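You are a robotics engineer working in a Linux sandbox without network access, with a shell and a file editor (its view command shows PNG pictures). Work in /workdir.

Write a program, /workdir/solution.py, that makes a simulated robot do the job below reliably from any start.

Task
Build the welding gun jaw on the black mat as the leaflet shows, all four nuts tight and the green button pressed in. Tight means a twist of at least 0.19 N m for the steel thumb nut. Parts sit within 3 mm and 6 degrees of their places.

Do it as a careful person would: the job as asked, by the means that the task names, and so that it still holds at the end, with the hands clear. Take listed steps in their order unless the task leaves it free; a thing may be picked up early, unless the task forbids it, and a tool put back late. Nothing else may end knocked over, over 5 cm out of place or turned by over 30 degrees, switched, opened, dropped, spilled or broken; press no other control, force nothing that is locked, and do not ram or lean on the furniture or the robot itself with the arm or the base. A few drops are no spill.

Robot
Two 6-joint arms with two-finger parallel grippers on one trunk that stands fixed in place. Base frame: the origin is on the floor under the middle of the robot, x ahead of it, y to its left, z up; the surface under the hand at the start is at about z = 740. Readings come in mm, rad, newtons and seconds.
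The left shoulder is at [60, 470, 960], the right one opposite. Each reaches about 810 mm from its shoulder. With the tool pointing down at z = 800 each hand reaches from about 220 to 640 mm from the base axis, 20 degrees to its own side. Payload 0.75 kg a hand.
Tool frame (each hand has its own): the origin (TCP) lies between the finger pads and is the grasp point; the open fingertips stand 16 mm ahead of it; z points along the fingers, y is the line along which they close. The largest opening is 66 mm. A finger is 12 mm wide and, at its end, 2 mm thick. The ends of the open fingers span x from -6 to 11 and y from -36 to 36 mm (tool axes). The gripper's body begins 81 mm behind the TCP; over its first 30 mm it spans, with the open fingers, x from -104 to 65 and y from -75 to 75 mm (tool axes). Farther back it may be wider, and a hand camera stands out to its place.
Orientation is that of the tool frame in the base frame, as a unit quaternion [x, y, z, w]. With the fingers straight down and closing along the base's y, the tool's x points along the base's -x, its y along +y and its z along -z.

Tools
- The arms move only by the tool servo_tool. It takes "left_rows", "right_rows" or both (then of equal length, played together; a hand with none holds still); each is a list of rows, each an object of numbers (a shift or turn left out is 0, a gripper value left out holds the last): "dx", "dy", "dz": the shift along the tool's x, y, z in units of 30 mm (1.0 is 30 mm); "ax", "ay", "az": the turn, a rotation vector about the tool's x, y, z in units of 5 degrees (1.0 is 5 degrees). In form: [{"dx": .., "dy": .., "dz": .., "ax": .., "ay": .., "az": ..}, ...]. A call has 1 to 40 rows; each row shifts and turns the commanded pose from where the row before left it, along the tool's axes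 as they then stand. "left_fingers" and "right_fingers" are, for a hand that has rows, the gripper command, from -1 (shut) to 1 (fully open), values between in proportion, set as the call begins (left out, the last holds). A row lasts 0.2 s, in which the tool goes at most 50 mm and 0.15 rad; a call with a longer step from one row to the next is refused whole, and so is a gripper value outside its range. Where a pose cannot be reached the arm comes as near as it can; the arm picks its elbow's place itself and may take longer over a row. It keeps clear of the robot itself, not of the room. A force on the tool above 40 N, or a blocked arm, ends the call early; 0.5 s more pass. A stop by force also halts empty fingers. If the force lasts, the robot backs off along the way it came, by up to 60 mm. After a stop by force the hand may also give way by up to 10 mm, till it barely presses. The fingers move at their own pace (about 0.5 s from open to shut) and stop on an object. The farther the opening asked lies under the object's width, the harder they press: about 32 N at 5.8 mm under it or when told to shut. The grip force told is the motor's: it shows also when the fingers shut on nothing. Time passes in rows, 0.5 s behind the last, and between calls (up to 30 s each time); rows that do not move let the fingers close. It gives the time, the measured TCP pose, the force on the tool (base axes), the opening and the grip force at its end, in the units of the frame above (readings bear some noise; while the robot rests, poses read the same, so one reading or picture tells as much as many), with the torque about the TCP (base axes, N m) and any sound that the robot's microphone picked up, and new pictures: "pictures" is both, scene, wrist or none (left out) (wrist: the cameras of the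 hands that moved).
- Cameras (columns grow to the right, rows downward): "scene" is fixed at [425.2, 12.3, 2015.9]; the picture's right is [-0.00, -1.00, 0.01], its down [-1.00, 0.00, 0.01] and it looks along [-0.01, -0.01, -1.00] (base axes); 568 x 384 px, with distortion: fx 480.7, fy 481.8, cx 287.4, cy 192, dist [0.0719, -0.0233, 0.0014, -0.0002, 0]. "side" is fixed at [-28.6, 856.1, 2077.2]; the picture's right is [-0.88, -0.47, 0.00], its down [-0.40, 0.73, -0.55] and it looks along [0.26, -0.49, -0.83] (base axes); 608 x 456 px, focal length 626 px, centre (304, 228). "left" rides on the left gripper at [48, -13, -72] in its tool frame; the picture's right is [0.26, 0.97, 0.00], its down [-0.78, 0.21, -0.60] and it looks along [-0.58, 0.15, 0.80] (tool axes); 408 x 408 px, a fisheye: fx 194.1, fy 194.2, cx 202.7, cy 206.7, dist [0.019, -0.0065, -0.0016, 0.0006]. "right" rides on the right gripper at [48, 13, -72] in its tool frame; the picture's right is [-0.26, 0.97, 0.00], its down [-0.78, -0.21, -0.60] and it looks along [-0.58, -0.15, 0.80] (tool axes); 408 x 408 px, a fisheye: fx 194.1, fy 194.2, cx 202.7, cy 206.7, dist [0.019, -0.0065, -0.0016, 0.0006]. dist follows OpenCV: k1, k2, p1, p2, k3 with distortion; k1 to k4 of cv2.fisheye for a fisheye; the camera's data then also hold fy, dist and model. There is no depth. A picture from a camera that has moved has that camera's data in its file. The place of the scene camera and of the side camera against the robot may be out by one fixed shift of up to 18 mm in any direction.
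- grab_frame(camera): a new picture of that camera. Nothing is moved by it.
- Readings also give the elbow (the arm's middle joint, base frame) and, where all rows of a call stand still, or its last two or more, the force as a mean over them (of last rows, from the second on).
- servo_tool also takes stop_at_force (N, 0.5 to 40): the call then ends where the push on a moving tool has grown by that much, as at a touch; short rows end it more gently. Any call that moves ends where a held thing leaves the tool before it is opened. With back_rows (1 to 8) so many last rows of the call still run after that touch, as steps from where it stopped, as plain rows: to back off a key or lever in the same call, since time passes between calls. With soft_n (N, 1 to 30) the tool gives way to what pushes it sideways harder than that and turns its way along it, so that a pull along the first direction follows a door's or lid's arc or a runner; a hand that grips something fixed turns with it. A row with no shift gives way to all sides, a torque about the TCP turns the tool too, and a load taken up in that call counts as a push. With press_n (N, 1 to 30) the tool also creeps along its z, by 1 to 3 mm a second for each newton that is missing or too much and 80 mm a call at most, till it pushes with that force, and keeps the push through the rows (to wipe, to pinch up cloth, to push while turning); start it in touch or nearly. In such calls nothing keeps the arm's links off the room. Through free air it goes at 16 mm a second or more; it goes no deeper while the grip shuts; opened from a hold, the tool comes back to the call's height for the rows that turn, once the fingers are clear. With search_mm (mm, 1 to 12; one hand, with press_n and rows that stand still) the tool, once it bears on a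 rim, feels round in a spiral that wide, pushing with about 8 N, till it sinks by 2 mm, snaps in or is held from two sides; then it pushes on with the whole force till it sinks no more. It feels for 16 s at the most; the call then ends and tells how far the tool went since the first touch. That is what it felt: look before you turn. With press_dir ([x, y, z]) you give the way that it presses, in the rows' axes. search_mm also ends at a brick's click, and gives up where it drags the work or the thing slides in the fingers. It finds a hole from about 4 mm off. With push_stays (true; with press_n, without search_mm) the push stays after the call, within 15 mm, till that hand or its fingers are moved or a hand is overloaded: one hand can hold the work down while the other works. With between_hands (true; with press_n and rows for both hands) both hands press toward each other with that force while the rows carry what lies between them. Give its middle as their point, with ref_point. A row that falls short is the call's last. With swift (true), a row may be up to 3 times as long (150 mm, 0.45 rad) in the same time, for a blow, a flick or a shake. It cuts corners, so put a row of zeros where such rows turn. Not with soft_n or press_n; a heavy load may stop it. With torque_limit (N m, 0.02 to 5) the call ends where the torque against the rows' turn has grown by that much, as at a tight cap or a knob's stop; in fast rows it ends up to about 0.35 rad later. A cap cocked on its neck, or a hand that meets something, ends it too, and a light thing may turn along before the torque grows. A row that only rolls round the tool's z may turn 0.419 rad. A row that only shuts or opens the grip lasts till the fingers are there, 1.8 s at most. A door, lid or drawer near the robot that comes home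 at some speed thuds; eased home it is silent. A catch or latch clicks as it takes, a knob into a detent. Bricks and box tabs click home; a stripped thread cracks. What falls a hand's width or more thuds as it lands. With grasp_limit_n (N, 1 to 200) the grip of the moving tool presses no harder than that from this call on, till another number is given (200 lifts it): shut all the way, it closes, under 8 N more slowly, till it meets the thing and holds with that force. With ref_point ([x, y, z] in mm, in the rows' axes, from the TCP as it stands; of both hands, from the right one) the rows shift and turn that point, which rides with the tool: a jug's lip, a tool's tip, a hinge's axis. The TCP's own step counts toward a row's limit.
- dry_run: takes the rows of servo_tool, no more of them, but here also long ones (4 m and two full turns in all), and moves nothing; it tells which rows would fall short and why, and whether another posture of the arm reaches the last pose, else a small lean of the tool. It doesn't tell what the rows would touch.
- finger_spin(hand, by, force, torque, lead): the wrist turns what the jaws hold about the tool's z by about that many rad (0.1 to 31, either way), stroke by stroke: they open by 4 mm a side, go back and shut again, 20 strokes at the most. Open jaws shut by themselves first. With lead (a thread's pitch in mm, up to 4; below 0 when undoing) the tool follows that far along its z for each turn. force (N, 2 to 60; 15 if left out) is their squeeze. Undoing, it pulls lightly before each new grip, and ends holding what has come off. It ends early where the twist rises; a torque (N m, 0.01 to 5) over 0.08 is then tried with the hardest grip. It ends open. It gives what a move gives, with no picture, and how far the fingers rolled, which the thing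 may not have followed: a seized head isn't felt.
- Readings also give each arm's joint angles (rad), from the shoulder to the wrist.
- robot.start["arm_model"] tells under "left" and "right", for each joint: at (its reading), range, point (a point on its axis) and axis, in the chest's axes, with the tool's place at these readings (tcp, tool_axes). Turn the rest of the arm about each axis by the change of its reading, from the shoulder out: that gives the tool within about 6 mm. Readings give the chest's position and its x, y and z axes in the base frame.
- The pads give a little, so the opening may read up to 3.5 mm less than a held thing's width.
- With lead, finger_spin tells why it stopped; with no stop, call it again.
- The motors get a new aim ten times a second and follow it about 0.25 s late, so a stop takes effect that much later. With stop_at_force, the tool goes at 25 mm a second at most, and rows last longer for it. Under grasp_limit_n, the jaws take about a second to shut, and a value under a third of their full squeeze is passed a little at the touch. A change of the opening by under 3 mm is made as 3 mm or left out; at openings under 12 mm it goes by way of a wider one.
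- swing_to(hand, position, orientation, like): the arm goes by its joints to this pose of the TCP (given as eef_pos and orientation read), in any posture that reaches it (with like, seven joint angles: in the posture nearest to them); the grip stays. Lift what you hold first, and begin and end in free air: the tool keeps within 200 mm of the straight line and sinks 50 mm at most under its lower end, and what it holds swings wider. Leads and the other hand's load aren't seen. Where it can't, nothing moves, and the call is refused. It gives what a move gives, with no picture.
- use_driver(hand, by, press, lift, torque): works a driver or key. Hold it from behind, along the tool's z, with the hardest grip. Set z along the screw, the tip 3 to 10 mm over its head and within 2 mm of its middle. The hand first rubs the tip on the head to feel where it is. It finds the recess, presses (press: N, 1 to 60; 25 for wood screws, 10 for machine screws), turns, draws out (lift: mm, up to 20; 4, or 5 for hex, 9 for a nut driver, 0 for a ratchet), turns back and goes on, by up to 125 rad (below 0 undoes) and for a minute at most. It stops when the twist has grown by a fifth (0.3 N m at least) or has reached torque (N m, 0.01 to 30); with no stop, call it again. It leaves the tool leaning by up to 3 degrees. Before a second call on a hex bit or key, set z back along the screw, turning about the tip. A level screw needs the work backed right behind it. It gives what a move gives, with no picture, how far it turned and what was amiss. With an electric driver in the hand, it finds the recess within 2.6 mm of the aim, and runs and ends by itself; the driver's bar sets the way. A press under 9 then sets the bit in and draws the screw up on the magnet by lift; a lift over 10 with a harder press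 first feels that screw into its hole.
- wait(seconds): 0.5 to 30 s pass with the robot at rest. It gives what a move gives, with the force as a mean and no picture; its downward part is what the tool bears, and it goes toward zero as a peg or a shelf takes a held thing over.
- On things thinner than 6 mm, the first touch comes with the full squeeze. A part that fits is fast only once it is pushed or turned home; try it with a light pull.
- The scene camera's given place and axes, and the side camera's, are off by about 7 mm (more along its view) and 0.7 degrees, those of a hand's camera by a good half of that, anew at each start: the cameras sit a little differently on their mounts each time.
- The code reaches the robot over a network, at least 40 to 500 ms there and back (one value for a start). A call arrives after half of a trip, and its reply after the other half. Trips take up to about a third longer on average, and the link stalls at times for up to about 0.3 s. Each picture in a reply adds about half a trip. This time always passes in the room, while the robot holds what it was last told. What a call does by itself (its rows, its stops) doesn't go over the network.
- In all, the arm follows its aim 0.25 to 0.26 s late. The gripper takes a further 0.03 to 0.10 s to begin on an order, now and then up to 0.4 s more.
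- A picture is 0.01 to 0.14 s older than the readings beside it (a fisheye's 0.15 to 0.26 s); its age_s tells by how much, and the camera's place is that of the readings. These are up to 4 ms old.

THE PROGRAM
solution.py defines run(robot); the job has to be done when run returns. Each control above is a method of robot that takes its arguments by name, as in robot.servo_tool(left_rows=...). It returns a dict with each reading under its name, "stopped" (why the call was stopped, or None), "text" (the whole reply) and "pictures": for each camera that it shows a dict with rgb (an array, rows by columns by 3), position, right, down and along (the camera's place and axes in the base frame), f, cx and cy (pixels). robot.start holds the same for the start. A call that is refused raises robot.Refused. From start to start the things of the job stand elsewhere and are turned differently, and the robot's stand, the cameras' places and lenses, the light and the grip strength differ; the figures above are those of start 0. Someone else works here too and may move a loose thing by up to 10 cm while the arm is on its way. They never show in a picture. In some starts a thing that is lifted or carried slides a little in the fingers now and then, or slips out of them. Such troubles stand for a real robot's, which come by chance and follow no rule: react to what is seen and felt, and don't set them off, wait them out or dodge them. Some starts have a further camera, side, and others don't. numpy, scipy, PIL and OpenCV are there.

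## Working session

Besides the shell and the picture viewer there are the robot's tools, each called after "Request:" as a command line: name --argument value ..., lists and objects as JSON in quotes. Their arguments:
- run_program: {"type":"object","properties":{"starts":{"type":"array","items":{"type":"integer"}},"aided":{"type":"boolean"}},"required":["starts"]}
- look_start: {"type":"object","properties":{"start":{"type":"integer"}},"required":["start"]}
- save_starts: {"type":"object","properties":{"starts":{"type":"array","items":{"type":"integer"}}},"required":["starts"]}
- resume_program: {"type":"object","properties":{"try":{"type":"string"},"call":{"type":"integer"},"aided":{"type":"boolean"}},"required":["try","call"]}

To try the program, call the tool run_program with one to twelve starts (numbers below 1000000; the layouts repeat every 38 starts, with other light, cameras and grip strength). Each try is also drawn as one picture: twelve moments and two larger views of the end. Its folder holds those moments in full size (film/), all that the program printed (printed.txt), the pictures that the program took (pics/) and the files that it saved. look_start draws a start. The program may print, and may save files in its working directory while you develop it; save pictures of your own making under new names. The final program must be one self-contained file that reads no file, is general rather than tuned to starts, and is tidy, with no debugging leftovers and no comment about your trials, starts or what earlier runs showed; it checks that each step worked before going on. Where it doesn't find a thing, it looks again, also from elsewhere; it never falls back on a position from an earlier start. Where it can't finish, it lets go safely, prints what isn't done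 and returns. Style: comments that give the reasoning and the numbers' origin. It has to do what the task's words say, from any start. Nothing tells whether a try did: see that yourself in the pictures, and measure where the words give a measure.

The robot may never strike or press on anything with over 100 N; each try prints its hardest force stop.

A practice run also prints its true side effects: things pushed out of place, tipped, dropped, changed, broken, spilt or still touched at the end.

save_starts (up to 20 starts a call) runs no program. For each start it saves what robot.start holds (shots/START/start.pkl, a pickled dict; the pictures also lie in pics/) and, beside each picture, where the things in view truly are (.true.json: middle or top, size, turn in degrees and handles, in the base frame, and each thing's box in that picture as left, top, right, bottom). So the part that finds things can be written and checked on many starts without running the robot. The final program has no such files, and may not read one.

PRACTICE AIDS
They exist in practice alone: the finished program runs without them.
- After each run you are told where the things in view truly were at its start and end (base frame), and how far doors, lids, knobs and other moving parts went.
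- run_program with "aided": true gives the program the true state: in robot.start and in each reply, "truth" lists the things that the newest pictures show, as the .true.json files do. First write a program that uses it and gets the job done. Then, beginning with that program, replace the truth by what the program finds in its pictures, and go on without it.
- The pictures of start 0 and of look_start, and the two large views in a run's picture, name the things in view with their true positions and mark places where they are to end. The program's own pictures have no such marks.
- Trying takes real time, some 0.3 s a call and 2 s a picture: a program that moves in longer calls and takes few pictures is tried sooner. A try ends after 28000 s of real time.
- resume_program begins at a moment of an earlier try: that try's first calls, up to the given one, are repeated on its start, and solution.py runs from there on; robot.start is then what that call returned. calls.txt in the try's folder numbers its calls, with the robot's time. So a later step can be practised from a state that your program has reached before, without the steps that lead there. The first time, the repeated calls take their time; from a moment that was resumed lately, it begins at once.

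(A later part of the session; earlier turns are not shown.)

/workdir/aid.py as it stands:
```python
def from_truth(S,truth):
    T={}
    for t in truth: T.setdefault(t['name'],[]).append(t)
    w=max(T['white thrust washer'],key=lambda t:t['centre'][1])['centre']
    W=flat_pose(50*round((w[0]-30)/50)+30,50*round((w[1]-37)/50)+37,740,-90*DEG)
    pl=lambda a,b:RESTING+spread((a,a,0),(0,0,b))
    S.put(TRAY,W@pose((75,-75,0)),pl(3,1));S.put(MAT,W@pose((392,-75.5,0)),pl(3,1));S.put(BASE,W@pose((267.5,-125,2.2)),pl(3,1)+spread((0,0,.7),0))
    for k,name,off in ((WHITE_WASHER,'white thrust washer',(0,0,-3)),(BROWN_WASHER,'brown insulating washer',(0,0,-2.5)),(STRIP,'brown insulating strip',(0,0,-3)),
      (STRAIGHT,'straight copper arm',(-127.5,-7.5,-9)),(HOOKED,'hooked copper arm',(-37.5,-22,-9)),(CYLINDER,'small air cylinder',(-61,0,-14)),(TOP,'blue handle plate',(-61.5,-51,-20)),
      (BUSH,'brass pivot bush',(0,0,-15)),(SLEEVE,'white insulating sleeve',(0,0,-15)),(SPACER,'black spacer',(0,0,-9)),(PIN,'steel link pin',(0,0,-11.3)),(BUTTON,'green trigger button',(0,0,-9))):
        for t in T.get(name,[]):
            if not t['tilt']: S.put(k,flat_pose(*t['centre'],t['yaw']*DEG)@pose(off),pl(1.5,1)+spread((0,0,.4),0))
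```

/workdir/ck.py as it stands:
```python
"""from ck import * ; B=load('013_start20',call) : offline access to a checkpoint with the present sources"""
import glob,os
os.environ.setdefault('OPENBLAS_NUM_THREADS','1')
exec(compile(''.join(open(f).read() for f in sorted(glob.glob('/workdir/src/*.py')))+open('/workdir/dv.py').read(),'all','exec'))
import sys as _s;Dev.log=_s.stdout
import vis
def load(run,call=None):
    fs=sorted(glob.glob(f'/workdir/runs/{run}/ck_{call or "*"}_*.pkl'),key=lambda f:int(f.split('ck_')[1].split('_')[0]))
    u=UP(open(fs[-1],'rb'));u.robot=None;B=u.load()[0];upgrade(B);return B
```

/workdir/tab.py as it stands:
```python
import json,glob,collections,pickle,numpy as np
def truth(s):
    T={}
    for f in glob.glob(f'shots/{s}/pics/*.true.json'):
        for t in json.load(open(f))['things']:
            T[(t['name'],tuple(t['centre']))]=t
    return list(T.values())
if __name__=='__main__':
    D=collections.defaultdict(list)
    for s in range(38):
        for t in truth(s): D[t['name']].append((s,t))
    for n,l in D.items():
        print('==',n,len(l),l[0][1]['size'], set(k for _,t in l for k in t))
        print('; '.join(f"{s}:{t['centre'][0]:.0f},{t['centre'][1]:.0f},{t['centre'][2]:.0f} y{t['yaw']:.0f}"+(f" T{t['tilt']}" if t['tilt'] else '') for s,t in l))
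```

```bash
cd /workdir; sed -n 1,360p src/j_build.py
```

```text
# ----------------------------------------------------------------------------------------------
# Building: the leaflet's steps, and fitting a held part over its studs
# ----------------------------------------------------------------------------------------------
class Seat:
    """A part's place in the base plate's frame. gates: the heights at which a close fit begins on the way
    down. drop: how far the part may slide by itself, if the gripper has no room. tips: how it is
    expected to tip until the handle plate holds it down. on: the tipping seat that it lies on."""

    def __init__(self, kind, xy, z, gates, drop=0, tips=None, on=None, home=None):
        self.kind, self.T, self.gates, self.drop, self.tips, self.on, self.home = kind, flat_pose(*xy, z), gates, drop, tips, on, home
        self.thing, self.twist, self.done = None, 0, False
        self.place, self.left_at = None, None  # where the part should have come to rest, and where it was let go

    @property
    def tipped(self):
        if self.on:
            return self.on.thing.local @ inverse(self.on.T)
        return np.eye(4) if self.tips is None else self.tips

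    @property
    def steady(self):
        return self.on is None and self.tips is None and self.kind not in (CYLINDER, PIN)


def tipping(edge, towards, degrees):
    """The motion of something that tips over an edge of what it lies on."""
    return pose(edge, rot(unit(np.cross(Z, towards)) * degrees * DEG)) @ pose(-np.array(edge))


def leaflet_steps():
    A, B, P, C = STUDS.values()
    between = np.add(A, B) / 2
    sleeves = 38.0  # the tops of the bush and the sleeves, 30 mm on the plate's 8
    # Both arms are heavier at their tubes, and tip as far as their holes' play or the mat lets them.
    straight = Seat(STRAIGHT, A, 14, [sleeves], 1, tipping((112.5, 0, 14), X, 4))
    hooked = Seat(HOOKED, P, 14, [sleeves], 1, tipping((142, 59, 14), (0.92, 0.38, 0), 6.5))
    return [Seat(BUSH, P, 8, [SHORT], 25), Seat(SLEEVE, A, 8, [LONG], 25), Seat(SLEEVE, B, 8, [LONG], 25),
            Seat(WHITE_WASHER, P, 8, [sleeves], 12), Seat(STRIP, between, 8, [sleeves], 5), straight, hooked,
            Seat(WHITE_WASHER, P, 32, [sleeves], 2, on=hooked), Seat(STRIP, between, 32, [sleeves], 2, on=straight),
            Seat(CYLINDER, C, 8, [SHORT], 1), Seat(SPACER, C, 20, [SHORT], 25), Seat(PIN, LEVER_HOLE, 14, [28, 20], 2, home=14),
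            Seat(TOP, A, 38, [LONG, SHORT], 1, home=38), Seat(BROWN_WASHER, A, 46, [LONG], 8), Seat(BROWN_WASHER, B, 46, [LONG], 8),
            # A nut sinks 3 mm before its thread begins, and is home 8 mm lower.
            *(Seat(NUT, stud, top - 3, [top + 1], 1, home=top - 11) for stud, top in ((A, LONG), (B, LONG), (P, SHORT), (C, SHORT))),
            Seat(BUTTON, BUTTON_HOLE, 43, [46], home=39)]


class Fitting:
    """Brings a held part down to its seat."""

    def __init__(self, builder, arm, seat, end):
        self.builder, self.arm, self.seat, self.end, self.base, self.thing = builder, arm, seat, end, builder.base, arm.held
        self.gate = seat.gates[0]
        self.grip = self.thing.local

    @property
    def place(self):
        """Where the part belongs, in the base plate's frame. The rod's eye and the pin go where the lever truly is."""
        T, scene = self.seat.T, self.builder.scene
        lever = lambda: apply(scene.one(HOOKED).local, (0, 50, 6))
        if self.seat.kind is CYLINDER:
            T = T @ flat_pose(0, 0, 0, azimuth(lever() - T[:3, 3]))
        if self.seat.kind is PIN:
            T = flat_pose(*(lever() if self.gate < 25 else apply(scene.one(CYLINDER).local, (125, 0, 20)))[:2], T[2, 3])
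        return T @ self.end["twin"]  # the look-alike that the part is held as

    @property
    def miss(self):
        return gap(self.place, inverse(self.base.T) @ self.thing.T)

    @property
    def height(self):
        """Of the part's lowest face, at the hole that is nearest to the fingers."""
        return self.seat.T[2, 3] + (apply(inverse(self.base.T) @ self.thing.T, self.key) - apply(self.place, self.key))[2]

    @property
    def askew(self):
        """Whether it has met a rim and swung in the pads; a part's play on its stud allows it 9 degrees at most."""
        return norm(self.miss[3:5]) > 11 * DEG

    @property
    def entered(self):
        """Whether it is past the gate's rim, and not beside it; a strip can rest on one sleeve while it dips onto the other."""
        other_end = 47.5 * abs(self.miss[4]) - 0.6 if self.seat.kind is STRIP else 0
        return self.height + max(other_end, 0) <= self.gate - 2.2 and norm(self.miss[:2]) < 5 and not self.askew

    @property
    def key(self):
        return np.array({STRAIGHT: (95, 0, 0), TOP: (55, 45, 0)}.get(self.seat.kind, (0, 0, 0)), float)

    def target(self, height, aside=(0, 0), turn=0):
        """The tool's pose for the part at this height. If a touch has tilted it in the pads, the tool doesn't follow."""
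        wanted = self.base.T @ shifted(self.place, np.r_[aside, height - self.seat.T[2, 3]]) @ flat_pose(0, 0, 0, turn)
        tool = wanted @ inverse(self.grip)
        tool = nudged(tool, gap(tool @ self.thing.local, wanted) * (0, 0, 0, 0, 0, not self.seat.kind.profile))
        return shifted(tool, apply(wanted, self.key) - apply(tool @ self.thing.local, self.key))

    def look(self, touched=True):
        arm, thing, scene = self.arm, self.thing, self.builder.scene
        thing.loosen(about_middle(thing.kind, thing.local, thing.wobble(0.3, 0.7)))
        if touched:
            self.base.loosen(Builder.JOSTLED)
        view = self.builder.watch(arm)
        for kind in {CYLINDER: (HOOKED,), PIN: (HOOKED, CYLINDER)}.get(thing.kind, ()):
            scene.one(kind).loosen(spread(0.2, (0.3, 0.3, 0.3 + 0.5 * touched)))
            self.builder.track(scene.one(kind), [view])
        scene.drop_views()
        if not touched:
            self.grip = thing.local

    def go(self, *heights, step=20.0, pace=8, touched=True):
        targets = [self.target(height) for height in heights]
        if self.arm.tool.slack(targets[-1]) < -5 * DEG:
            raise Trouble(f"the {self.seat.kind.name} has swung so that its seat is out of reach")
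        self.arm.follow(self.arm.line(*targets, step=step), pace, picture=True, free=not touched)
        self.look(touched)

    def wobble(self, height):
        """Rubs the part round on the rim in a spiral, turning it a little to and fro, so that it drops in."""
        turns = np.arange(14) * np.pi / 4
        circle = np.minimum(1 + turns / 2, 3)[:, None] * np.c_[np.cos(turns), np.sin(turns)]
        twists = np.sin(1.5 * turns) * (0.8 * DEG if self.seat.kind in (STRIP, STRAIGHT, TOP) else 0)
        poses = [self.target(height, aside, twist) for aside, twist in zip(circle, twists)] + [self.target(height)]
        self.arm.follow([self.arm.tool.readings_for(T) for T in poses], picture=True, free=False)
        self.look()

    def approach(self):
        """Comes down to the studs' tops in free air, so that the last look is a close one."""
        if self.height > max(self.gate, LONG) + 18:
            self.go(max(self.gate, LONG) + 12, pace=12, touched=False)
        elif self.seat.kind in (CYLINDER, PIN):
            self.look(False)
        if self.gate < SHORT and self.seat.kind not in (PIN, BUTTON):
            self.go(LONG + 5, pace=12, touched=False)

    def enter(self, gate):
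        """Gets the part past the rim at a gate."""
        self.gate = gate
        first = gate == self.seat.gates[0]
        for attempt in range(6):
            if norm(self.miss[3:5]) > 25 * DEG:
                raise Trouble(f"the {self.seat.kind.name} has swung in the fingers")
            if self.askew:  # the tool takes a small swing up in free air
                self.go(gate + 12, touched=False)
            self.go(*(gate + above for above in ((9, 3) if first else (2,))), touched=not first)
            if first and attempt < 2 and norm(self.miss[:2]) > 3.5:  # that far off, it would meet the rim and swing in the pads
                continue
            depth = 8 if self.seat.on else 6  # the arm pushes with about 1.5 N for each mm that it falls short
            self.go(gate - depth, step=2, pace=3)
            if not self.entered and not self.askew:
                self.wobble(gate - depth + 1)
            if self.entered:
                return
        raise Trouble(f"the {self.seat.kind.name} does not go on")

    def lower(self):
        """Goes down to the seat in stages, so that a jam is met with 25 N at most. A small part that still jams is left to slide by itself."""
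        goal, jams, large = self.seat.T[2, 3] + self.end["rise"], 0, self.seat.kind in LARGE
        while self.height > goal + 1.5 and jams < (4 if large and self.height > goal + 8 else 2):
            before = self.height
            self.go(max(goal - 1, before - 16), step=5, pace=6)
            if self.height > max(goal + 1.5, before - 4):
                jams += 1
                if large and self.height > goal + 8 and norm(self.miss[3:5]) > 3.5 * DEG:  # cocked on its stud: the tool levels it
                    self.grip = self.thing.local
                    self.go(self.height + 3, step=5, pace=6)
                else:
                    self.wobble(max(self.height - 5, goal - 2))
        if large and self.height > goal + 8:
            raise Trouble(f"the {self.seat.kind.name} jams on the way down")


class Screwing:
    """Runs a nut down its stud and tightens it, stroke by stroke.

    Where the arm cannot stand upright over the stud, the leaning hand swings round it on a cone.
    """
    PITCH, HEAD, OPENING = 1.25, 10.0, 36.0  # an M8 thread; the middle of the nut's head; 6 mm clear on each side
    STEP = 7.5 * DEG
    # N m: where the nut plainly bears; as the task asks; and enough, since the pads slip at 0.22 to 0.33.
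    SNUG, TIGHT, AMPLE = 0.1, 0.19, 0.28
    IDLE = 0.04  # the wrist's own friction, as it reads while a free nut is turned

    def __init__(self, builder, seat):
        self.builder, self.seat, self.nut, self.base = builder, seat, seat.thing, builder.base
        stroke = self.longest_stroke(0) or self.longest_stroke(1.5)
        if not stroke:
            raise Trouble("no hand can turn the nut")
        self.arm, self.grip, self.turns = stroke
        self.turn = None  # where on its way round the hand is

    @property
    def foot(self):
        return self.nut.local[2, 3]

    def tool(self, turn, foot, grip=None):
        return self.base.T @ flat_pose(*self.seat.T[:2, 3], foot, turn) @ (self.grip if grip is None else grip)

    def longest_stroke(self, grace):
        """The arm, the grip and the run of clockwise turns that have both reach and room all the way down, given grace (mm and degrees)."""
        ground = Ground([thing for thing in self.builder.scene.things if thing is not self.nut])
        turns, best = -self.STEP * np.arange(96), (0,)
        # The first lean puts the wrist right over the stud. The tips stay 3 mm above the washer.
        for lean in (-PAD_X / (HAND + 11), *np.radians(np.r_[10:46:5, -10:-46:-5])):
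            grip = pose(self.HEAD * Z, rot(Y * lean) @ DOWN) @ pose((-PAD_X, 0, 7 - TIP_Z))
            poses = np.array([[self.tool(turn, foot, grip) for turn in turns[:48]] for foot in (self.seat.home, LONG + 10)])
            for arm in self.builder.arms:
                slack, run = arm.tool.slack(poses).min(0), 0
                able = [s > (2 - 2 * grace) * DEG and ground.wants(arm, T, (24, self.OPENING))[1].max() < 1 + grace for s, T in zip(slack, poses[0])]
                for k, ok in enumerate(able + able):
                    run = min(run + 1, 44) * ok
                    worth = (run - 1) * (1 - abs(lean)) * (1 + 0.02 * (arm is self.builder.busy))
                    if worth > best[0]:
                        best = (worth, arm, grip, turns[k + 1 - run:k + 1])
        return best[0] and len(best[3]) >= (4 if grace else 7) and best[1:]

    def look(self):
        self.base.loosen(Builder.JOSTLED)
        self.nut.loosen(spread((0.05, 0.05, 0.7), (0.2, 0.2, 0)))
        seen = self.builder.track(self.nut, [self.builder.watch(self.arm, self.nut)])
        self.builder.scene.drop_views()
        return seen

    def readings(self, turns, sink=0.0):
        """The joints' way through these turns, from where the shoulder and the elbow now are."""
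        move = self.arm.by_wrist(self.tool(turns[0], self.foot), apply(self.base.T, (*self.seat.T[:2, 3], self.foot + self.HEAD)))
        return [self.arm.tool.readings_for(move @ self.tool(turn, self.foot - sink * (turns[0] - turn) / (2 * np.pi))) for turn in turns]

    def take_up(self, turn, within):
        """Opens, goes to a turn, and makes sure that the pads are at the nut's head, within so many mm sideways."""
        arm = self.arm
        if self.turn is None:
            self.builder.travel(arm, self.tool(turn, self.foot), opening=self.OPENING, picture=True)
            self.look()
            self.turn = turn
        back, self.turn = np.linspace(self.turn, turn, int(abs(self.turn - turn) / self.STEP + 1.5)), turn
        arm.follow([arm.q] * 3 + [arm.tool.readings_for(self.tool(turn, self.foot)) for turn in back], opening=self.OPENING, picture=True)
        if not self.look() and not self.look():
            raise Trouble("the nut has come off its stud")
        for _ in range(3):
            miss = gap(self.tool(turn, self.foot), arm.T)[:3]
            if -2 - min(self.foot - self.seat.home, 1) < miss[2] < 2 and norm(miss[:2]) < within:
                break
            arm.follow(arm.line(self.tool(turn, self.foot)), 8)

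    def twists(self, turns, steps):
        """Shuts the fingers and goes through turns, so many steps at a time. Yields the twist felt after each part."""
        arm, path = self.arm, self.readings(turns, self.PITCH)
        for k in range(1, len(path), steps):
            reply = arm.follow(path[:1] * 4 * (k == 1) + path[k:k + steps], free=False, opening=0, torque_limit=self.AMPLE)
            if arm.width < 20:
                raise Trouble("the fingers have lost the nut")
            self.turn = turns[np.argmin([norm(q - arm.q) for q in path])]
            yield reply[arm.side + "_wrist_torque"][2] - self.IDLE
            if reply["stopped"]:
                return

    def run_down(self):
        """Makes long strokes until the nut bears.

        Pads that go on slipping round a tight nut work their way off it. From snug to slipping is
        about 40 degrees, so for the last turns the twist is felt that often.
        """
        for _ in range(int(12 * 2 * np.pi / (self.turns[0] - self.turns[-1])) + 3):
            self.take_up(self.turns[0], 4)
            left = self.foot - self.seat.home
            snug = any(twist > self.SNUG and left < 5 for twist in self.twists(self.turns, 5 if left < 3.7 else len(self.turns)))
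            self.nut.local = shifted(self.nut.local, Z * (self.turn - self.turns[0]) / (2 * np.pi) * self.PITCH)
            if snug:
                return
        raise Trouble("the nut does not run down")

    def wrench(self):
        """One short stroke, which ends where the pads begin to slip over the head's twelve flats. Gives the greatest twist."""
        turns, peak = self.turns[max(len(self.turns) // 2 - 3, 0):][:7], 0
        self.take_up(turns[0], 2.5)
        for twist in self.twists(turns, 1):
            peak = max(peak, twist)
            if peak > self.AMPLE or self.TIGHT < peak > twist + 0.05:
                break
        return peak

    def tighten(self):
        """Turns the nut until its twist is ample, or is enough and rises no more from stroke to stroke. Gives that twist."""
        before = self.seat.twist
        if not before:
            self.run_down()
        for _ in range(10):
            twist = self.wrench()
            if twist > self.AMPLE or min(twist, before) > self.TIGHT + 0.01 and abs(twist - before) < 0.035:
                break
            before = twist
        arm = self.arm
        arm.follow([arm.q] * 3 + arm.line(shifted(arm.T, 25 * Z)), 15, opening=self.OPENING)
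        arm.aim = None  # so many strokes leave the command up to 10 mm from the reckoned one
        return max(twist, before)


Ghost = namedtuple("Ghost", "shape T")  # something that is yet to come


class Builder(Hands):
    JOSTLED = spread((0.8, 0.8, 0), (0, 0, 0.4))  # the base plate lies loose, and any touch may shift it

    def __init__(self, robot):
        super().__init__(robot)
        self.seats = leaflet_steps()
        self.surveys, self.swivels = 0, 0
        self.found_at = None  # the base plate's pose on the mat at the start

    @property
    def base(self):
        return self.scene.one(BASE)

    def survey(self):
        """Looks over the whole bench with both hands' cameras, and finds what is on it."""
        scene, again = self.scene, self.surveys % 2 == 1
        self.surveys += 1
        for arm in self.arms:
            arm.swing(arm.tool.solve(self.home(arm)))
        for arm in self.arms:
            for T in self.stations(arm, again):
                q = arm.tool.readings_for(T)
                arm.follow(np.linspace(arm.q, q, int(abs(q - arm.q).max() / 0.12) + 2)[1:], picture=True, opening=OPEN)
                scene.take(arm, arm.reply["pictures"].pop(arm.side))
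            arm.swing(arm.tool.solve(self.home(arm)))
            views = [view for view in scene.views if view.arm is arm]
            arm.wood = wood_colour(views)
            if not arm.calibrated:
                arm.calibrated = any(scene.calibrate(views[k:k + 2]) for k in range(0, len(views) - 1, 2))
        if not scene.find_furniture():
            raise Trouble("the base plate was not found")
        scene.find_small(Relief(scene.views))
        scene.drop_views()
        self.found_at = inverse(scene.one(MAT).T) @ self.base.T
        return True

    @property
    def work(self):
        """The base plate, and what sits on it in a known pose."""
        return [self.base] + [seat.thing for seat in self.seats if seat.thing and seat.thing.sure]

    def watch(self, arm, unsure=None):
        """A look at the work, and a second with more doubt if the work doesn't show where it should."""
        for least in (0.55, 0.45):
            view = self.look(arm, unsure)
            work = [thing for thing in self.work if thing is not unsure]
            found = [thing for thing in work if thing in view.used]
            if found and view.steadied.share(*found) > least or not self.scene.sightings(view, work, least=25):
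                return view
            self.base.loosen(50 * self.JOSTLED)
        raise Trouble("the base plate is not where it was")

    def find_work(self):
        """Makes sure where the base plate is, since a mishap may have shoved it far."""
        scene, base, work = self.scene, self.base, self.work
        marker = next((thing for thing in work if thing.kind is TOP), base)
        believed, offset = base.T, inverse(marker.T) @ base.T
```

```bash
cd /workdir; sed -n 360,710p src/j_build.py; cat src/k_main.py
```

```text
        def fit_at(T):
            base.reset(T, about_middle(BASE, T, RESTING + spread((5, 5, 0), (0, 0, 3))))
            match = scene.fit(scene.views, work)
            return match.share() if match else 0, match

        try:
            for thing in work:
                thing.sure = False
            self.look_round(base)
            share, match = fit_at(believed)
            if share < 0.65:
                relief, loose = Relief(self.visit(self.round_about(base.middle))), [t for t in scene.all(TOP) if not t.built]
                found = relief.search(marker.kind, np.eye(3), marker.T[2, 3] - TABLE, scene.random, loose, "black" if marker is base else None)
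                share, match = fit_at(max([believed] + [T @ offset for _, T in found], key=lambda T: fit_at(T)[0]))
            if share < 0.5:
                fit_at(believed)
                raise Trouble("the base plate was not found again")
            match.keep()
        finally:
            scene.drop_views()
            for thing in work:
                thing.sure = True

    def recover(self):
        super().recover()
        if self.base:
            self.find_work()

    def seat_stop(self, seat, base=None):
        lift = (LONG if seat.kind not in (PIN, BUTTON) else seat.gates[0]) + 6 - seat.T[2, 3]
        raised = apply(seat.tipped, seat.T[:3, 3])[2] - seat.T[2, 3] + 1 if seat.on and base is None else 0
        return Stop(seat.kind, (self.base.T if base is None else base) @ shifted(seat.T, raised * Z), lift, seat.drop, True)

    def next_leg(self, thing, seat, stuck=()):
        """A leg that takes a part towards its seat, or (with no seat) out of the way; or else a part that has to go first.

        Parts go by way of the bench where they have to be turned over or change hands.
        """
        planner = Planner(self.scene, self.arms, thing, stuck)
        goals = [self.seat_stop(seat)] if seat else planner.spots(thing.middle)
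        hindrances = [rider for T in [thing.T] + [goal.T for goal in goals[:1]] for rider in planner.riders(T)] if thing.kind in LARGE else []
        leg, spots = None, []
        # The margins shrink until there is a way, and for a part that has been round the bench to no avail.
        for grace in () if hindrances else (0, 1.5, 3, 5)[min(thing.legs // 3, 2):]:
            leg = planner.plan(goals, spots, grace=grace)
            if seat and not spots and (not leg or leg["cost"] > 2.3):
                spots = planner.spots((thing.middle + self.base.middle) / 2)
                leg = planner.plan(goals, spots, grace=grace)
            if leg:
                hindrances = sorted(leg["start"]["blockers"] | leg["end"]["blockers"] if seat else (), key=lambda other: norm(other.middle - thing.middle))
                break
        if hindrances and not Planner(self.scene, self.arms, hindrances[0]).can_lift(3):
            return self.next_leg(thing, seat, (*stuck, hindrances[0]))
        if seat and not leg and not hindrances:  # a large neighbour may leave the fingers no room
            hindrances = [other for other in self.scene.all(*LARGE) if other is not thing and not other.built
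                          and norm(other.cloud - apply(thing.T, thing.kind.centre)).min() < 40]
        if not leg and not hindrances:
            raise Trouble(f"there is no way to move the {thing.kind.name}")
        return leg, next(iter(hindrances), None)

    def carry(self, thing, seat=None):
        """Picks a part up and takes it one leg on."""
        if not self.examine(thing):
            return
        leg, hindrance = self.next_leg(thing, seat)
        if hindrance:
            return self.carry(hindrance)
        arm, last = leg["arm"], leg["stop"].fussy
        self.close_on(thing, leg)
        self.take_hold(arm, thing)
        self.lift(arm, 35)
        end = self.bring(arm, [self.seat_stop(seat) if last else leg["stop"]])
        if not end:
            self.set_aside(arm)
        elif last:
            self.fit(arm, seat, end)
        else:
            self.put_down(arm, end)

    def fit(self, arm, seat, end):
        arm.tried.append(end["tool"])
        for either in self.arms:
            either.snapped = False
        fitting = Fitting(self, arm, seat, end)
        try:
            fitting.approach()
            for gate in seat.gates:
                fitting.enter(gate)
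            fitting.lower()
        except Trouble:  # if it has slipped out here, it may well have dropped into place; the check will tell
            arm.servo([{}] * 2)
            if not arm.emptied:
                raise
        seat.place = seat.tipped @ fitting.place
        thing = self.let_go(arm, end["opening"], self.base)
        seat.left_at = thing.local
        thing.reset(seat.place, RESTING, self.base)
        seat.thing, thing.built = thing, True
        self.base.loosen(4 * self.JOSTLED)
        arm.follow(arm.line(shifted(arm.T, 25 * Z)), 15, picture=True, free=False)

    def sheathed(self, view):
        """Whether stud C is dark as far up as the spacer reaches, and bright above. In dim light, black on black shows no lines."""
        foot, others = apply(self.base.T, (*STUDS["C"], 0)), [(thing.shape, thing.T) for thing in self.scene.all(CYLINDER)]
        side = 3.7 * np.array([rot(Z * turn * DEG) @ unit((view.eye - foot) * (1, 1, 0)) for turn in (-30, 0, 30)])
        lights = []
        for heights in (np.arange(24, 34), np.arange(43, 53)):
            points = (foot + side + heights[:, None, None] * Z).reshape(-1, 3)
            lights.append(View.sample(view.tones[..., 0], view.pixels(points[view.sees(points, others)])))
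        # The spacer has about 0.15 of the stud's brightness; a bare stud is half as bright below as above.
        return min(map(len, lights)) > 9 and lights[0].mean() < 0.25 * lights[1].mean()

    def check(self, seat, above):
        """Makes sure that a part that has been let go sits in its place, at most so many mm high; if not, it counts as loose again.

        Gives the share of its lines that show.
        """
        thing, expected = seat.thing, seat.thing.local
        stuck = [(seat.left_at, about_middle(thing.kind, seat.left_at, thing.wobble((1, 1, 4), 3)))]
        # One picture from above can mislead; before the part is taken off again, it is seen from two sides.
        # The pin's head looks much like the eye under it, so its likeness has to be the better.
        for views, least, others in ((lambda: [self.look(self.busy, thing)], 0.7 if seat.kind is PIN else 0.45, ()),
                                     (lambda: self.look_round(thing), 0.4, stuck)):
            thing.reset(expected, about_middle(thing.kind, expected, thing.wobble((0.4, 0.4, 1.5), 1 if seat.steady else 1.5)), self.base)
            seen = self.track(thing, views(), least, others) or seat.kind is SPACER and any(map(self.sheathed, self.scene.views))
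            self.scene.drop_views()
            off = apply(thing.local, thing.shape.middle) - apply(seat.place, thing.shape.middle)
            lowest = apply(thing.local, thing.shape.cloud)[:, 2].min() - seat.T[2, 3]  # tells if it lies on a rim, however it should tip
            if seen and norm(off[:2]) < 4 and max(off[2], lowest + 1) < above:
                thing.sure = seat.steady
                return seen
        seat.thing, thing.built = None, False
        thing.hang_on(None)
        raise Trouble(f"the {seat.kind.name} does not sit right")

    def press(self, thing, forces):
        """Pushes on a part with the shut fingertips, with one force after another until it snaps in."""
        top = np.r_[thing.kind.centre[:2], thing.kind.height]
        tips = [pose(top, rot(Z * turn * DEG) @ rot(Y * lean * DEG) @ DOWN) @ pose((-PAD_X, 0, -TIP_Z))
                for lean in range(-45, 46, 3) for turn in range(0, 1 if thing.kind.profile else 360, 30)]
        grips = dict(T=np.array(tips), width=np.zeros(len(tips)), cost=np.zeros(len(tips)))
        leg = Planner(self.scene, self.arms, thing).plan([Stop(thing.kind, thing.T, 15, 0, True)], (), grips, self.arms, 2)
        if not leg:
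            raise Trouble(f"no hand can press the {thing.kind.name}")
        arm, tool = leg["arm"], inverse(self.base.T) @ leg["end"]["tool"]
        self.travel(arm, self.base.T @ tool, picture=True, opening=0)
        for above in (5, -2):
            self.glance(arm)
            arm.follow(arm.line(shifted(self.base.T @ tool, above * Z)), 6, picture=True, free=above > 0)
        self.glance(arm)
        for force in forces:
            if not arm.snapped:
                arm.push(force)
        arm.follow(arm.line(shifted(arm.T, 25 * Z)), 15, picture=True, opening=OPEN, free=False)
        self.base.loosen(self.JOSTLED)
        thing.loosen(spread((0, 0, 2), 0))
        self.track(thing, [self.watch(arm, thing)])
        self.scene.drop_views()

    def square_up(self):
        """Turns the hooked arm back on its bush, if a touch has taken its lever's hole out of the eye's reach. Tells whether it was in reach."""
        hooked, swivelling = self.scene.one(HOOKED), [thing for thing in self.scene.all(HOOKED, CYLINDER) if thing.built]
        views = self.look_round(hooked)
        for thing in swivelling:
            thing.loosen(spread(0.2, (0.3, 0.3, 4)))
            self.track(thing, views)
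        self.scene.drop_views()
        turn = -heading(hooked.local)
        if abs(turn) < 2 * DEG or self.swivels >= 6:  # that is 1.7 mm at the hole, which the pin's and the cylinder's play make up for
            return True
        self.swivels += 1
        pivot = flat_pose(*STUDS["P"], 0)
        goal = pivot @ flat_pose(0, 0, 0, turn) @ inverse(pivot) @ hooked.local
        leg = Planner(self.scene, self.arms, hooked).plan([Stop(HOOKED, self.base.T @ goal, 10, 2)], (), grips_of(HOOKED, HOOKED_ENDS), grace=2)
        if not leg:
            return True
        arm, grip = leg["arm"], inverse(leg["seen at"]) @ leg["start"]["tool"]
        self.close_on(hooked, leg)
        for _ in range(2):
            arm.follow(arm.line(self.base.T @ goal @ grip, step=4), 6, free=False)
        hooked.local = goal
        self.base.loosen(4 * self.JOSTLED)
        self.withdraw(arm, leg["start"]["opening"])
        return False

    def withdraw(self, arm, opening):
        """Lets go of a part of the work, and rises clear of it."""
        arm.servo([{}] * 3, opening=opening)
        arm.follow(arm.line(shifted(arm.T, 25 * Z)), 15, picture=True, free=False)
        self.glance(arm)

    def tighten(self, seat):
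        seat.twist = Screwing(self, seat).tighten()
        return True

    def work_at(self, seat):
        """Does the next thing that one step of the leaflet needs, and tells whether that was the last."""
        if not seat.thing:
            if seat.kind in (CYLINDER, PIN) and not self.square_up():
                return False
            spare = [thing for thing in self.scene.all(seat.kind) if not thing.built]
            if spare:
                self.carry(min(spare, key=lambda thing: norm(thing.middle - self.base.middle)), seat)
            else:
                self.search(seat.kind)
            return False
        seen = self.check(seat, 6.5 if seat.kind is PIN else 4)
        for arm in self.arms:
            arm.tried = []
        high = lambda: apply(seat.thing.local, seat.thing.kind.centre)[2] - seat.thing.kind.centre[2] > seat.home + 1.8
        # The pin binds if the eye and the lever's hole are not quite in line, and the plate has the tipped arms to level.
        if seat.kind in (PIN, TOP) and high() or seat.kind is PIN and seen < 0.7:
            self.press(seat.thing, (8,) if seat.kind is PIN else (25,))
            self.check(seat, 2.6)
        if seat.kind is NUT:
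            self.tighten(seat)
        # The button sinks only 2 mm as it goes in, so its snap is surer than the picture.
        snapped = lambda: any(arm.snapped for arm in self.arms)
        if seat.kind is BUTTON and not snapped():
            self.press(seat.thing, (12, 20, 30))
            if not snapped() and high():
                raise Trouble("the button has not gone in")
        seat.done = True
        return True

    def slide_leg(self, handle, goal):
        planner = Planner(self.scene, self.arms, handle)
        legs = (planner.plan([Stop(handle.kind, goal @ handle.local, 10, 80)], grace=grace) for grace in (0, 1.5))
        return next(filter(None, legs), None)

    def outlook(self, place):
        """What will stand where, with 5 mm to spare, once the base plate has been slid to a place and the jaw is built on it."""
        way = [Ghost(BASE.shape, nudged(self.base.T, share * gap(self.base.T, place))) for share in (0.25, 0.5, 0.75, 1)]
        return way + [Ghost(seat.kind.shape, place @ shifted(seat.T, 5 * Z)) for seat in self.seats if seat.kind in LARGE or seat.kind is NUT]

    def workplace(self, handle):
        """Where the base plate has to be for the hands to reach all seats: as it lies, if that will do."""
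        telling = [seat for seat in self.seats if seat.kind in (STRAIGHT, HOOKED, CYLINDER, TOP)] + self.seats[-3:-1]  # and the far nuts

        def efforts(base):
            stops = [self.seat_stop(seat, base) for seat in telling]
            for stop, seat in zip(stops, telling):
                stop.rate(self.arms, {name: column[Planner.grips(seat.kind)["cost"] < 0.5] for name, column in Planner.grips(seat.kind).items()})
            return np.array([stop.best.min() * (0.5 if seat.kind is NUT else 1) for stop, seat in zip(stops, telling)])

        # An effort of 0.6 is a lean of about 25 degrees, and 1.4 one of 40. Only the latter is worth a long way.
        worst = efforts(self.base.T)[:4].max()
        if worst < 0.6:
            return self.base.T
        ground = Ground([thing for thing in self.scene.things if thing is not self.base and not thing.built and thing.kind not in SMALL])
        loose = Ground([thing for thing in self.scene.all(*SMALL) if not thing.built])
        places = []
        for x, y, turn in itertools.product(range(-45, 136 if worst > 1.4 else 16, 15), (0, -15, -30, -45), (-12, 0, 12)):
            T = self.base.T @ flat_pose(x + 60, y + 50, 0, turn * DEG) @ pose((-60, -50, 0))
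            taken = np.vstack([apply(ghost.T, ghost.shape.cloud[::4]) for ghost in self.outlook(T)])
            if ground.under(taken, 7).max() < TABLE + 4:
                # Each mm that the plate hangs over the mat's edge (25 mm off at the left and the front) counts extra.
                cost = efforts(T).sum() + 0.003 * np.hypot(x, y) + 0.01 * (abs(turn) + max(-x - 25, 0) + max(-y - 25, 0))
                places.append((cost + 0.3 * (loose.under(taken, 5).max() > TABLE + 4), T))
        places.sort(key=lambda entry: entry[0])
        return next((T for cost, T in places[:30] if cost < np.inf and self.slide_leg(handle, T)), self.base.T)

    def make_room(self):
        """Clears away one small part that the work will bury or shield from the hands. Tells whether there was none."""
        ghosts = self.scene.ghosts
        coming = Ground(ghosts)
        for thing in self.scene.all(*SMALL):
            if not thing.built and min(norm(apply(ghost.T, ghost.shape.cloud) - thing.middle).min() for ghost in ghosts) < 150:
                buried = coming.under(thing.cloud, 5).max() > TABLE + 4
                if (buried or not Planner(self.scene, self.arms, thing, ghosts).can_lift(1.5)) and Planner(self.scene, self.arms, thing).can_lift(3):
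                    self.carry(thing)
                    return False
        return True

    def slide(self, handle, goal, within):
        """Draws the base plate to a pose on the mat by a part that sits on it. Tells whether it has got within so many mm."""
        base, mat = self.base, self.scene.one(MAT)
        miss = lambda: norm((apply(mat.T @ goal, BASE.shape.cloud) - base.cloud)[:, :2]).max()
        if miss() < within:
            return True
        leg = self.slide_leg(handle, mat.T @ goal)
        if not leg:
            raise Trouble("no hand can slide the base plate")
        arm, level = leg["arm"], np.array([1, 1, 0, 0, 0, 1])
        self.close_on(handle, leg)
        first, lag = arm.T, 3
        try:
            base.hang_on(arm.tool)
            for _ in range(12):
                # The plate's friction keeps the soft arm behind its aim, so the aim lies that much beyond the goal.
                # The finished jaw weighs 2 kg, and slides more easily if the hand bears some of that.
                lacks = gap(arm.T, mat.T @ goal @ inverse(base.T) @ arm.T) * level
                lead = np.r_[lag * unit(lacks[:3]) + 5 * Z * (handle.kind is TOP), np.clip(3 * lacks[3:], -3 * DEG, 3 * DEG)]
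                aim = nudged(first, gap(first, arm.T) * level + lacks + lead)
                arm.follow(arm.line(aim), 10, picture=True, free=False)
                lag = min(norm(gap(arm.T, aim)[:2]), 15)
                base.loosen(spread(1.5, 1))
                self.glance(arm)
                if miss() < 0.6 * within:
                    break
            arm.follow([arm.q], free=False)
        finally:
            base.hang_on(None)
            base.reset(flat_pose(*base.T[:2, 3], (mat.T @ goal)[2, 3], heading(base.T)), RESTING + 4 * self.JOSTLED)
        self.withdraw(arm, leg["start"]["opening"])
        return miss() < within

    def attempt(self, step, *arguments, patience=3):
        """A step that helps, but without which the job may still succeed."""
        try:
            self.persist(step, *arguments, patience=patience)
        except Trouble as trouble:
            print("Going on although", trouble)

    def build(self):
        if not self.base:
            self.persist(self.survey, patience=3)
            self.persist(self.take_stock)
        for before, seat in zip([None] + self.seats, self.seats):
            # The first strip is the first part by which a hand can both draw and turn the plate.
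            if seat.kind is STRAIGHT and not seat.thing:
                place = self.workplace(before.thing)
                self.scene.ghosts = self.outlook(place)
                self.attempt(self.make_room)
                self.attempt(self.slide, before.thing, inverse(self.scene.one(MAT).T) @ place, 6)
            # A nut eases off a little while the others draw the plate down, so all get a second turn.
            if seat.kind is BUTTON and not seat.thing:
                for other in self.seats:
                    if other.kind is NUT:
                        self.attempt(self.tighten, other)
            if not seat.done:
                self.persist(self.work_at, seat)
        self.attempt(self.slide, self.scene.one(TOP), self.found_at, 2.3, patience=2)

    def leave(self):
        """Empties the busy hand, if need be, and takes it away from the work."""
        self.lost = []
        self.attempt(lambda: self.park() or True)

    def undone(self):
        return [f"{seat.kind.name} (step {k})" for k, seat in enumerate(self.seats, 1)
                if not seat.done or seat.kind is NUT and seat.twist < Screwing.TIGHT]


def run(robot):
    builder = Builder(robot)
    try:
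        builder.build()
    except Exception as error:  # whatever it was, the hand must not stay in the work
        builder.upset = True
        print("Giving up:", error)
    builder.leave()
    undone = builder.undone()
    print("Not done: " + ", ".join(undone) if undone else "The jaw is built, its nuts are tight and the button is in.")
```

```bash
cd /workdir; cat src/e_arm.py
```

```text
# ----------------------------------------------------------------------------------------------
# The arms. Link lengths and ranges are those of robot.start["arm_model"].
# ----------------------------------------------------------------------------------------------
ELBOW = np.array([59.55, 0, 300])
UPPER_ARM, KINK, FOREARM, HAND = norm(ELBOW), np.arctan2(ELBOW[0], ELBOW[2]), 300.0, 199.8
# A little inside the ranges, and away from a straight elbow or wrist, where rows fall short.
LOWEST = np.array([-170, -95, 11.2 + 19, -120, 14, -168]) * DEG
HIGHEST = np.array([170, 66, 165, 120, 121, 168]) * DEG
OPEN = 66.0
DOWN = np.diag([-1.0, 1, -1])


class Trouble(Exception):
    """A step has not worked; whoever catches this looks again."""


def quaternion_to_matrix(q):
    q = unit(q) * np.sign(q[3] or 1)
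    return rot(unit(q[:3]) * 2 * np.arctan2(norm(q[:3]), q[3]))


def matrix_to_quaternion(R):
    v = rotvec(R)
    return [*(unit(v) * np.sin(norm(v) / 2)), np.cos(norm(v) / 2)]


class Tool(Frame):
    """Where a tool truly is, given its joint readings.

    The readings miss the truth by six joint offsets, four joints' sag under gravity and a shifted,
    tilted shoulder mount. What these leave (about 1 mm) is this frame's own error, which holds
    nearby and fades as the arm moves on.
    """
    LOCAL = spread(0.9, 0.22)

    class Errors:
        def __init__(self, belief):
            self.values = np.zeros(16)
            belief.add(self, np.diag(np.r_[np.array([1.8, 1.8, 1.8, 2.5, 2, 2, 0.5, 0.5, 0.5, 0.5]) * DEG, 3, 3, 3, [0.4 * DEG] * 3] ** 2))

        def absorb(self, step):
            self.values += step

    def __init__(self, belief, shoulder, q):
        super().__init__(belief, None, self.LOCAL)
        self.shoulder, self.q, self.rest, self.errors = shoulder, q, np.zeros(6), self.Errors(belief)
        self.payload = 0.0  # kg between the fingers
        self.absorb(np.zeros(6))

    def chain(self, q):
        """The pose that joint angles q give a flawless arm, and each joint's place and axis."""
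        waist = rot(Z * q[0])
        upper = waist @ rot(Y * q[1])
        lower = upper @ rot(Y * q[2])
        rolled = lower @ rot(Z * q[3])
        R = rolled @ rot(Y * q[4]) @ rot(Z * q[5])
        elbow = self.shoulder + upper @ ELBOW
        wrist = elbow + FOREARM * lower[:, 2]
        return (pose(wrist + HAND * R[:, 2], R), np.array([self.shoulder, self.shoulder, elbow, wrist, wrist, wrist]),
                np.array([Z, waist[:, 1], upper[:, 1], lower[:, 2], rolled[:, 1], R[:, 2]]))

    def solve(self, T):
        """The flawless arm's joint angles for one or many poses, elbow up (straight if out of reach)."""
        x, y, z = np.moveaxis(T[..., :3, 3] - HAND * T[..., :3, 2] - self.shoulder, -1, 0)
        bend = np.arccos(np.clip((x * x + y * y + z * z - UPPER_ARM ** 2 - FOREARM ** 2) / (2 * UPPER_ARM * FOREARM), -1, 1))
        waist = np.arctan2(y, x)
        pitch = np.arctan2(np.hypot(x, y), z) - np.arctan2(FOREARM * np.sin(bend), UPPER_ARM + FOREARM * np.cos(bend)) + bend
        side = np.stack([-np.sin(waist), np.cos(waist), 0 * waist], -1)
        ahead = np.stack([np.cos(waist) * np.sin(pitch), np.sin(waist) * np.sin(pitch), np.cos(pitch)], -1)
        M = np.stack([np.cross(side, ahead), side, ahead], -2) @ T[..., :3, :3]
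        return np.stack([waist, pitch - bend - KINK, bend + KINK, np.arctan2(M[..., 1, 2], M[..., 0, 2]),
                         np.arccos(np.clip(M[..., 2, 2], -1, 1)), np.arctan2(M[..., 2, 1], -M[..., 2, 0])], -1)

    def loads(self, q, links=1.0):
        """Gravity's torque (N m) on each joint, from the payload and about 0.8, 0.8 and 1 kg in the three links."""
        T, places, axes = self.chain(q)
        centres = np.array([(places[1] + places[2]) / 2, (places[2] + places[3]) / 2, (places[3] + T[:3, 3]) / 2, T[:3, 3]])
        masses = np.c_[links * np.array([[0, 0, 0], [0.8, 0.8, 1], [0, 0.8, 1], [0, 0, 1], [0, 0, 1], [0, 0, 0]]), np.full(6, self.payload)]
        moments = masses @ centres - masses.sum(1, keepdims=True) * places
        return 9.8e-3 * (moments[:, 0] * axes[:, 1] - moments[:, 1] * axes[:, 0])

    def strain(self, T, payload):
        """The shoulder's entry of loads() at one or many poses."""
        waist, pitch = np.moveaxis(self.solve(T)[..., :2], -1, 0)
        tip, along = (v[..., 0] * np.cos(waist) + v[..., 1] * np.sin(waist) for v in (T[..., :3, 3] - self.shoulder, T[..., :3, 2]))
        return 9.8e-3 * (0.8 * UPPER_ARM * np.sin(pitch + KINK) + 0.9 * (tip - HAND * along) + (0.5 + payload) * tip)

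    def bent(self, q):
        return self.errors.values[:6] + np.r_[0, self.errors.values[6:10], 0] * self.loads(q)

    def mount(self):
        return nudged(pose(self.shoulder), self.errors.values[10:]) @ pose(-self.shoulder)

    def truly(self, q):
        return nudged(self.mount() @ self.chain(q + self.bent(q))[0], self.rest)

    def readings_for(self, T):
        """The joint readings at which the tool is truly at T."""
        q = self.solve(inverse(self.mount()) @ nudged(T, -self.rest))
        return q - self.bent(q)

    def slack(self, T):
        """How far (rad) the joints stay inside their working ranges at one or many poses; below 0 is out of reach."""
        q = self.solve(inverse(self.mount()) @ T)
        read = q - self.bent(self.q)
        return np.minimum(np.minimum(read - LOWEST, HIGHEST - read).min(-1), q[..., 2] - LOWEST[2])

    def absorb(self, step):
        self.rest = self.rest + step
        self.known = None

    @property
    def T(self):
        if self.known is None:
            self.known = self.truly(self.q)
        return self.known

    def slopes(self):
        J = super().slopes()
        T, places, axes = self.chain(self.q + self.bent(self.q))
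        joints = np.c_[np.cross(axes, T[:3, 3] - places), axes].T
        J[:, self.errors.slot] = np.c_[joints, (joints * self.loads(self.q))[:, 1:5], carry(T[:3, 3] - self.shoulder)]
        return J

    def moved_to(self, q):
        way = norm(q - self.q)
        if way > 1e-4:
            stays = np.exp(-way / (30 * DEG))
            J = np.zeros((6, len(self.belief.P)))
            J[:, self.slot] = stays * np.eye(6)
            self.belief.replace(self, J)
            # The second term is the encoders' step of 0.088 degrees.
            self.loosen((1 - stays ** 2) * self.LOCAL + spread(0.2, 0.04))
            self.q, self.rest, self.known = q, stays * self.rest, None


class Arm:
    """Moves one hand to true poses, allowing for the joints' friction."""
    HEAVY = 11.4  # N m on the shoulder, by Tool.loads; a little above that its motor can hold the arm out, but not raise it

    def __init__(self, robot, belief, side):
        self.robot, self.side = robot, side
        self.sign = 1 if side == "left" else -1
        start = robot.start
        self.tool = Tool(belief, np.array([60.0, 470 * self.sign, 960]), self.angles(start))
        told = pose(start[side + "_eef_pos"], quaternion_to_matrix(start[side + "_orientation"]))
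        self.lens_box = inverse(told) @ View(start["pictures"][side]).told
        self.camera = Frame(belief, self.lens_box, spread((3.2, 2.5, 3.8), 0.35), self.tool)
        self.wood, self.calibrated = None, False  # the bench's colour in this camera; whether its mount is known
        self.aim = None  # the commanded pose, while it is known
        self.learned, self.droop = np.zeros((2, 6)), np.zeros(6)
        self.lean = np.zeros(6)  # which way each joint was last drawn
        self.held, self.held_width, self.source = None, 0.0, None  # the part in the fingers, its width, and where it lay
        self.tried = []  # the tool's poses in earlier attempts at the present step
        self.heavy = self.HEAVY  # less, once this shoulder has been found to stall
        self.snapped = False  # whether the present part has been heard to snap in
        self.read(start)

    def angles(self, reply):
        q = np.array(reply[self.side + "_joint angles"])[[0, 1, 3, 4, 5, 6]]
        return q * [-self.sign, 1, 1, -self.sign, 1, -self.sign]

    def read(self, reply):
        self.reply = reply
        self.tool.moved_to(self.angles(reply))
        self.width = reply[self.side + "_width"]
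        self.force = np.array(reply.get(self.side + "_mean force") or reply[self.side + "_force"])
        if reply.get("stopped"):
            self.aim = None
        return reply

    @property
    def T(self):
        return self.tool.T

    @property
    def q(self):
        return self.tool.q

    def radial(self, place):
        """The level direction from the shoulder to a place."""
        return unit((place - self.tool.shoulder) * (1, 1, 0))

    def within_reach(self, T):
        """T, drawn towards the shoulder as far as the elbow needs it."""
        for _ in range(150):
            if self.tool.solve(inverse(self.tool.mount()) @ T)[2] > LOWEST[2]:
                break
            T = shifted(T, -1.2 * self.radial(T[:3, 3] - HAND * T[:3, 2]))
        return T

    def barred(self, T, points):
        """How much higher each of the gripper's points at T would have to be for the robot to let it go there.

        It keeps its hands off its own platform by the joints' readings, however far off those are. The bounds are
        dry_run's (x 183, z 838) and the further margin that a moving arm keeps.
        """
        if points[:, 0].min() > 240:
            return -np.inf
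        read = apply(self.tool.chain(self.tool.readings_for(T))[0] @ inverse(T), points)
        return np.where(read[:, 0] < 184, 845 - read[:, 2], -np.inf)

    def by_wrist(self, T, point):
        """The small motion (up or down, and a turn about point) after which T needs only the wrist's joints to move.

        They have far less friction than the shoulder and the elbow.
        """
        present, wanted = (U[:3, 3] - HAND * U[:3, 2] - point for U in (self.T, T))
        rise = (present[2] - np.sqrt(wanted @ wanted - present[:2] @ present[:2])) * Z
        return pose(point + rise, turn_onto(wanted, present - rise)) @ pose(-point)

    def pieces(self, opening):
        """The gripper's shapes with their poses in the tool frame."""
        return [(FINGERS[s], pose((0, s * opening / 2, 0))) for s in (1, -1)] + [(BODY, np.eye(4)), (LENS_BOX, self.lens_box)]

    def play(self, q):
        """Reading minus command of each joint while its angle rises (row 0) or falls (row 1).

        Friction holds a joint anywhere between the two, and grows with the load that it lifts.
        """
        load = self.tool.loads(q)
        rising = [-0.12, 0.22, -0.1, -0.13, -0.12, -0.2]
        falling = [0.18, 0.55 + 0.24 * load[1], 0.8, 0.13, 0.25, 0.2]
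        # The motors allow for the links' weight, but not for the payload's.
        yielding = self.tool.loads(q, 0) * (0, 0.2, 0.4, 0.6, 0.6, 0)
        return (np.array([rising, falling]) + yielding) * DEG + self.learned + self.droop

    def command_for(self, q, before):
        """The commanded joint angles that draw the joints from before to q.

        A joint that hardly has to move keeps its side of the play, since crossing it jolts the arm.
        """
        rising, falling = self.play(q)
        self.lean = np.clip(self.lean + (q - before) / (0.05 * DEG), -1, 1)
        return q - (rising + falling) / 2 - self.lean * (rising - falling) / 2

    def learn(self, q, before):
        """After a free move from before towards q: mends the play of the joints that have moved, or should have."""
        miss = np.clip(self.q - q, -0.8 * DEG, 0.8 * DEG) * (abs(self.lean) == 1) * (np.maximum(abs(self.q - before), abs(q - before)) > 0.15 * DEG)
        self.learned[(self.lean < 0).astype(int), range(6)] += 0.2 * miss
        self.droop += 0.3 * miss

    def rows(self, q, before, pace):
        """Rows that draw the joints from before to q, at most pace mm or pace / 300 rad each."""
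        spare = self.heavy - self.tool.loads(q)[1]
        if q[1] < before[1] and spare < 0.8:  # the shoulder has little left to speed up with
            pace = min(pace, 5 + 12 * max(spare, 0))
        step, rows = gap(self.aim, self.tool.chain(self.command_for(q, before))[0]), []
        count = int(max(norm(step[:3]) / pace, norm(step[3:]) / min(pace / 300, 0.14))) + 1
        for _ in range(count):
            R = self.aim[:3, :3]
            rows.append(dict(zip(("dx", "dy", "dz", "ax", "ay", "az"), map(float, np.r_[step[:3] / 30 @ R, step[3:] / (5 * DEG) @ R] / count))))
            self.aim = nudged(self.aim, step / count)
        return rows

    @property
    def emptied(self):
        """Whether what the fingers held has got out of them."""
        return self.held is not None and self.width < self.held_width - 3.5

    def order(self, control, **arguments):
        try:
            reply = self.read(control(**arguments))
        except self.robot.Refused as refusal:
            self.aim = None
            raise Trouble(f"the {self.side} arm refused: {refusal}")
        self.snapped |= "snap" in reply["text"]
        load = self.tool.loads(self.q)[1]
        if "blocked" in (reply["stopped"] or "") and load > self.heavy - 0.8:
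            self.heavy = max(min(self.heavy, load) - 0.6, self.HEAVY - 1.8)
        return reply

    def servo(self, rows, opening=None, **options):
        if opening is not None:
            options[self.side + "_fingers"] = float(np.clip(2 * opening / OPEN - 1, -1, 1))
        return self.order(self.robot.servo_tool, **{self.side + "_rows": rows}, **options)

    def push(self, force):
        """Presses straight down for two seconds, which leaves the command unknown."""
        self.aim = None
        return self.servo([{}] * 10, press_n=force, press_dir=list(map(float, -self.T[2, :3])))

    def swing(self, q):
        """Goes to joint readings q by an absolute order, which also makes the command known again.

        Over many rows it strays from the reckoned one, so what has been learned of a shift of the whole play is void.
        """
        self.learned, self.droop = self.learned - self.learned.mean(0), np.zeros(6)
        q = self.command_for(q, self.q)
        aim = self.tool.chain(q)[0]
        like = np.insert(q * [-self.sign, 1, 1, -self.sign, 1, -self.sign], 2, 0)
        self.aim = aim
        self.order(self.robot.swing_to, hand=self.side, position=list(map(float, aim[:3, 3])),
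                   orientation=list(map(float, matrix_to_quaternion(aim[:3, :3]))), like=list(map(float, like)))
        if self.aim is None:
            raise Trouble(f"the {self.side} hand was stopped: {self.reply['stopped']}")

    def follow(self, path, pace=45, picture=False, free=True, **options):
        """Follows a path of joint readings; free says that nothing will touch the hand on the way."""
        if self.aim is None:  # after a stop the command is unknown by as much as the joints' play
            self.lean = np.zeros(6)
            try:
                self.swing(self.q)
            except Trouble:  # as right beside the robot's own platform; then the readings have to do
                self.aim = self.tool.chain(self.q)[0]
        start = self.q
        rows = [row for q, before in zip(path, [start] + list(path)) for row in self.rows(q, before, pace)]
        rows += [{}] * (2 if picture else 1)  # a fisheye's picture is up to 0.26 s old
        while rows:
            call, rows = rows[:40], rows[40:]
            reply = self.servo(call, pictures="wrist" if picture and not rows else "none", **options)
            if reply["stopped"] and "torque_limit" in options and "torque" in reply["stopped"]:
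                break
            if reply["stopped"]:
                raise Trouble(f"the {self.side} hand was stopped: {reply['stopped']}")
        if self.emptied:
            raise Trouble(f"the {self.held.kind.name} has slipped out")
        if free and len(path):
            # Friction leaves the tool 5 mm off at most; if it is held back by more, the robot has changed the command.
            if norm(gap(self.tool.truly(path[-1]), self.T)[:3]) < 10:
                self.learn(path[-1], start)
            else:
                self.aim = None
        return reply

    def line(self, *poses, step=20.0):
        """Joint readings along straight ways through these true poses, at most step mm apart."""
        path = []
        for T, U in zip((self.T,) + poses, poses):
            way = gap(T, U)
            count = int(max(norm(way[:3]) / step, norm(way[3:]) / max(step / 200, 0.05))) + 1
            path += [self.tool.readings_for(self.within_reach(nudged(T, way * (k + 1) / count))) for k in range(count)]
        return path
```

```bash
cd /workdir; (timeout 500 python3 sim.py 8 > s8.log 2>&1 & timeout 500 python3 sim.py 26 > s26.log 2>&1; wait; tail -n 4 s8.log s26.log | cut -c1-400)
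```

```text
==> s8.log <==

==> s26.log <==
```

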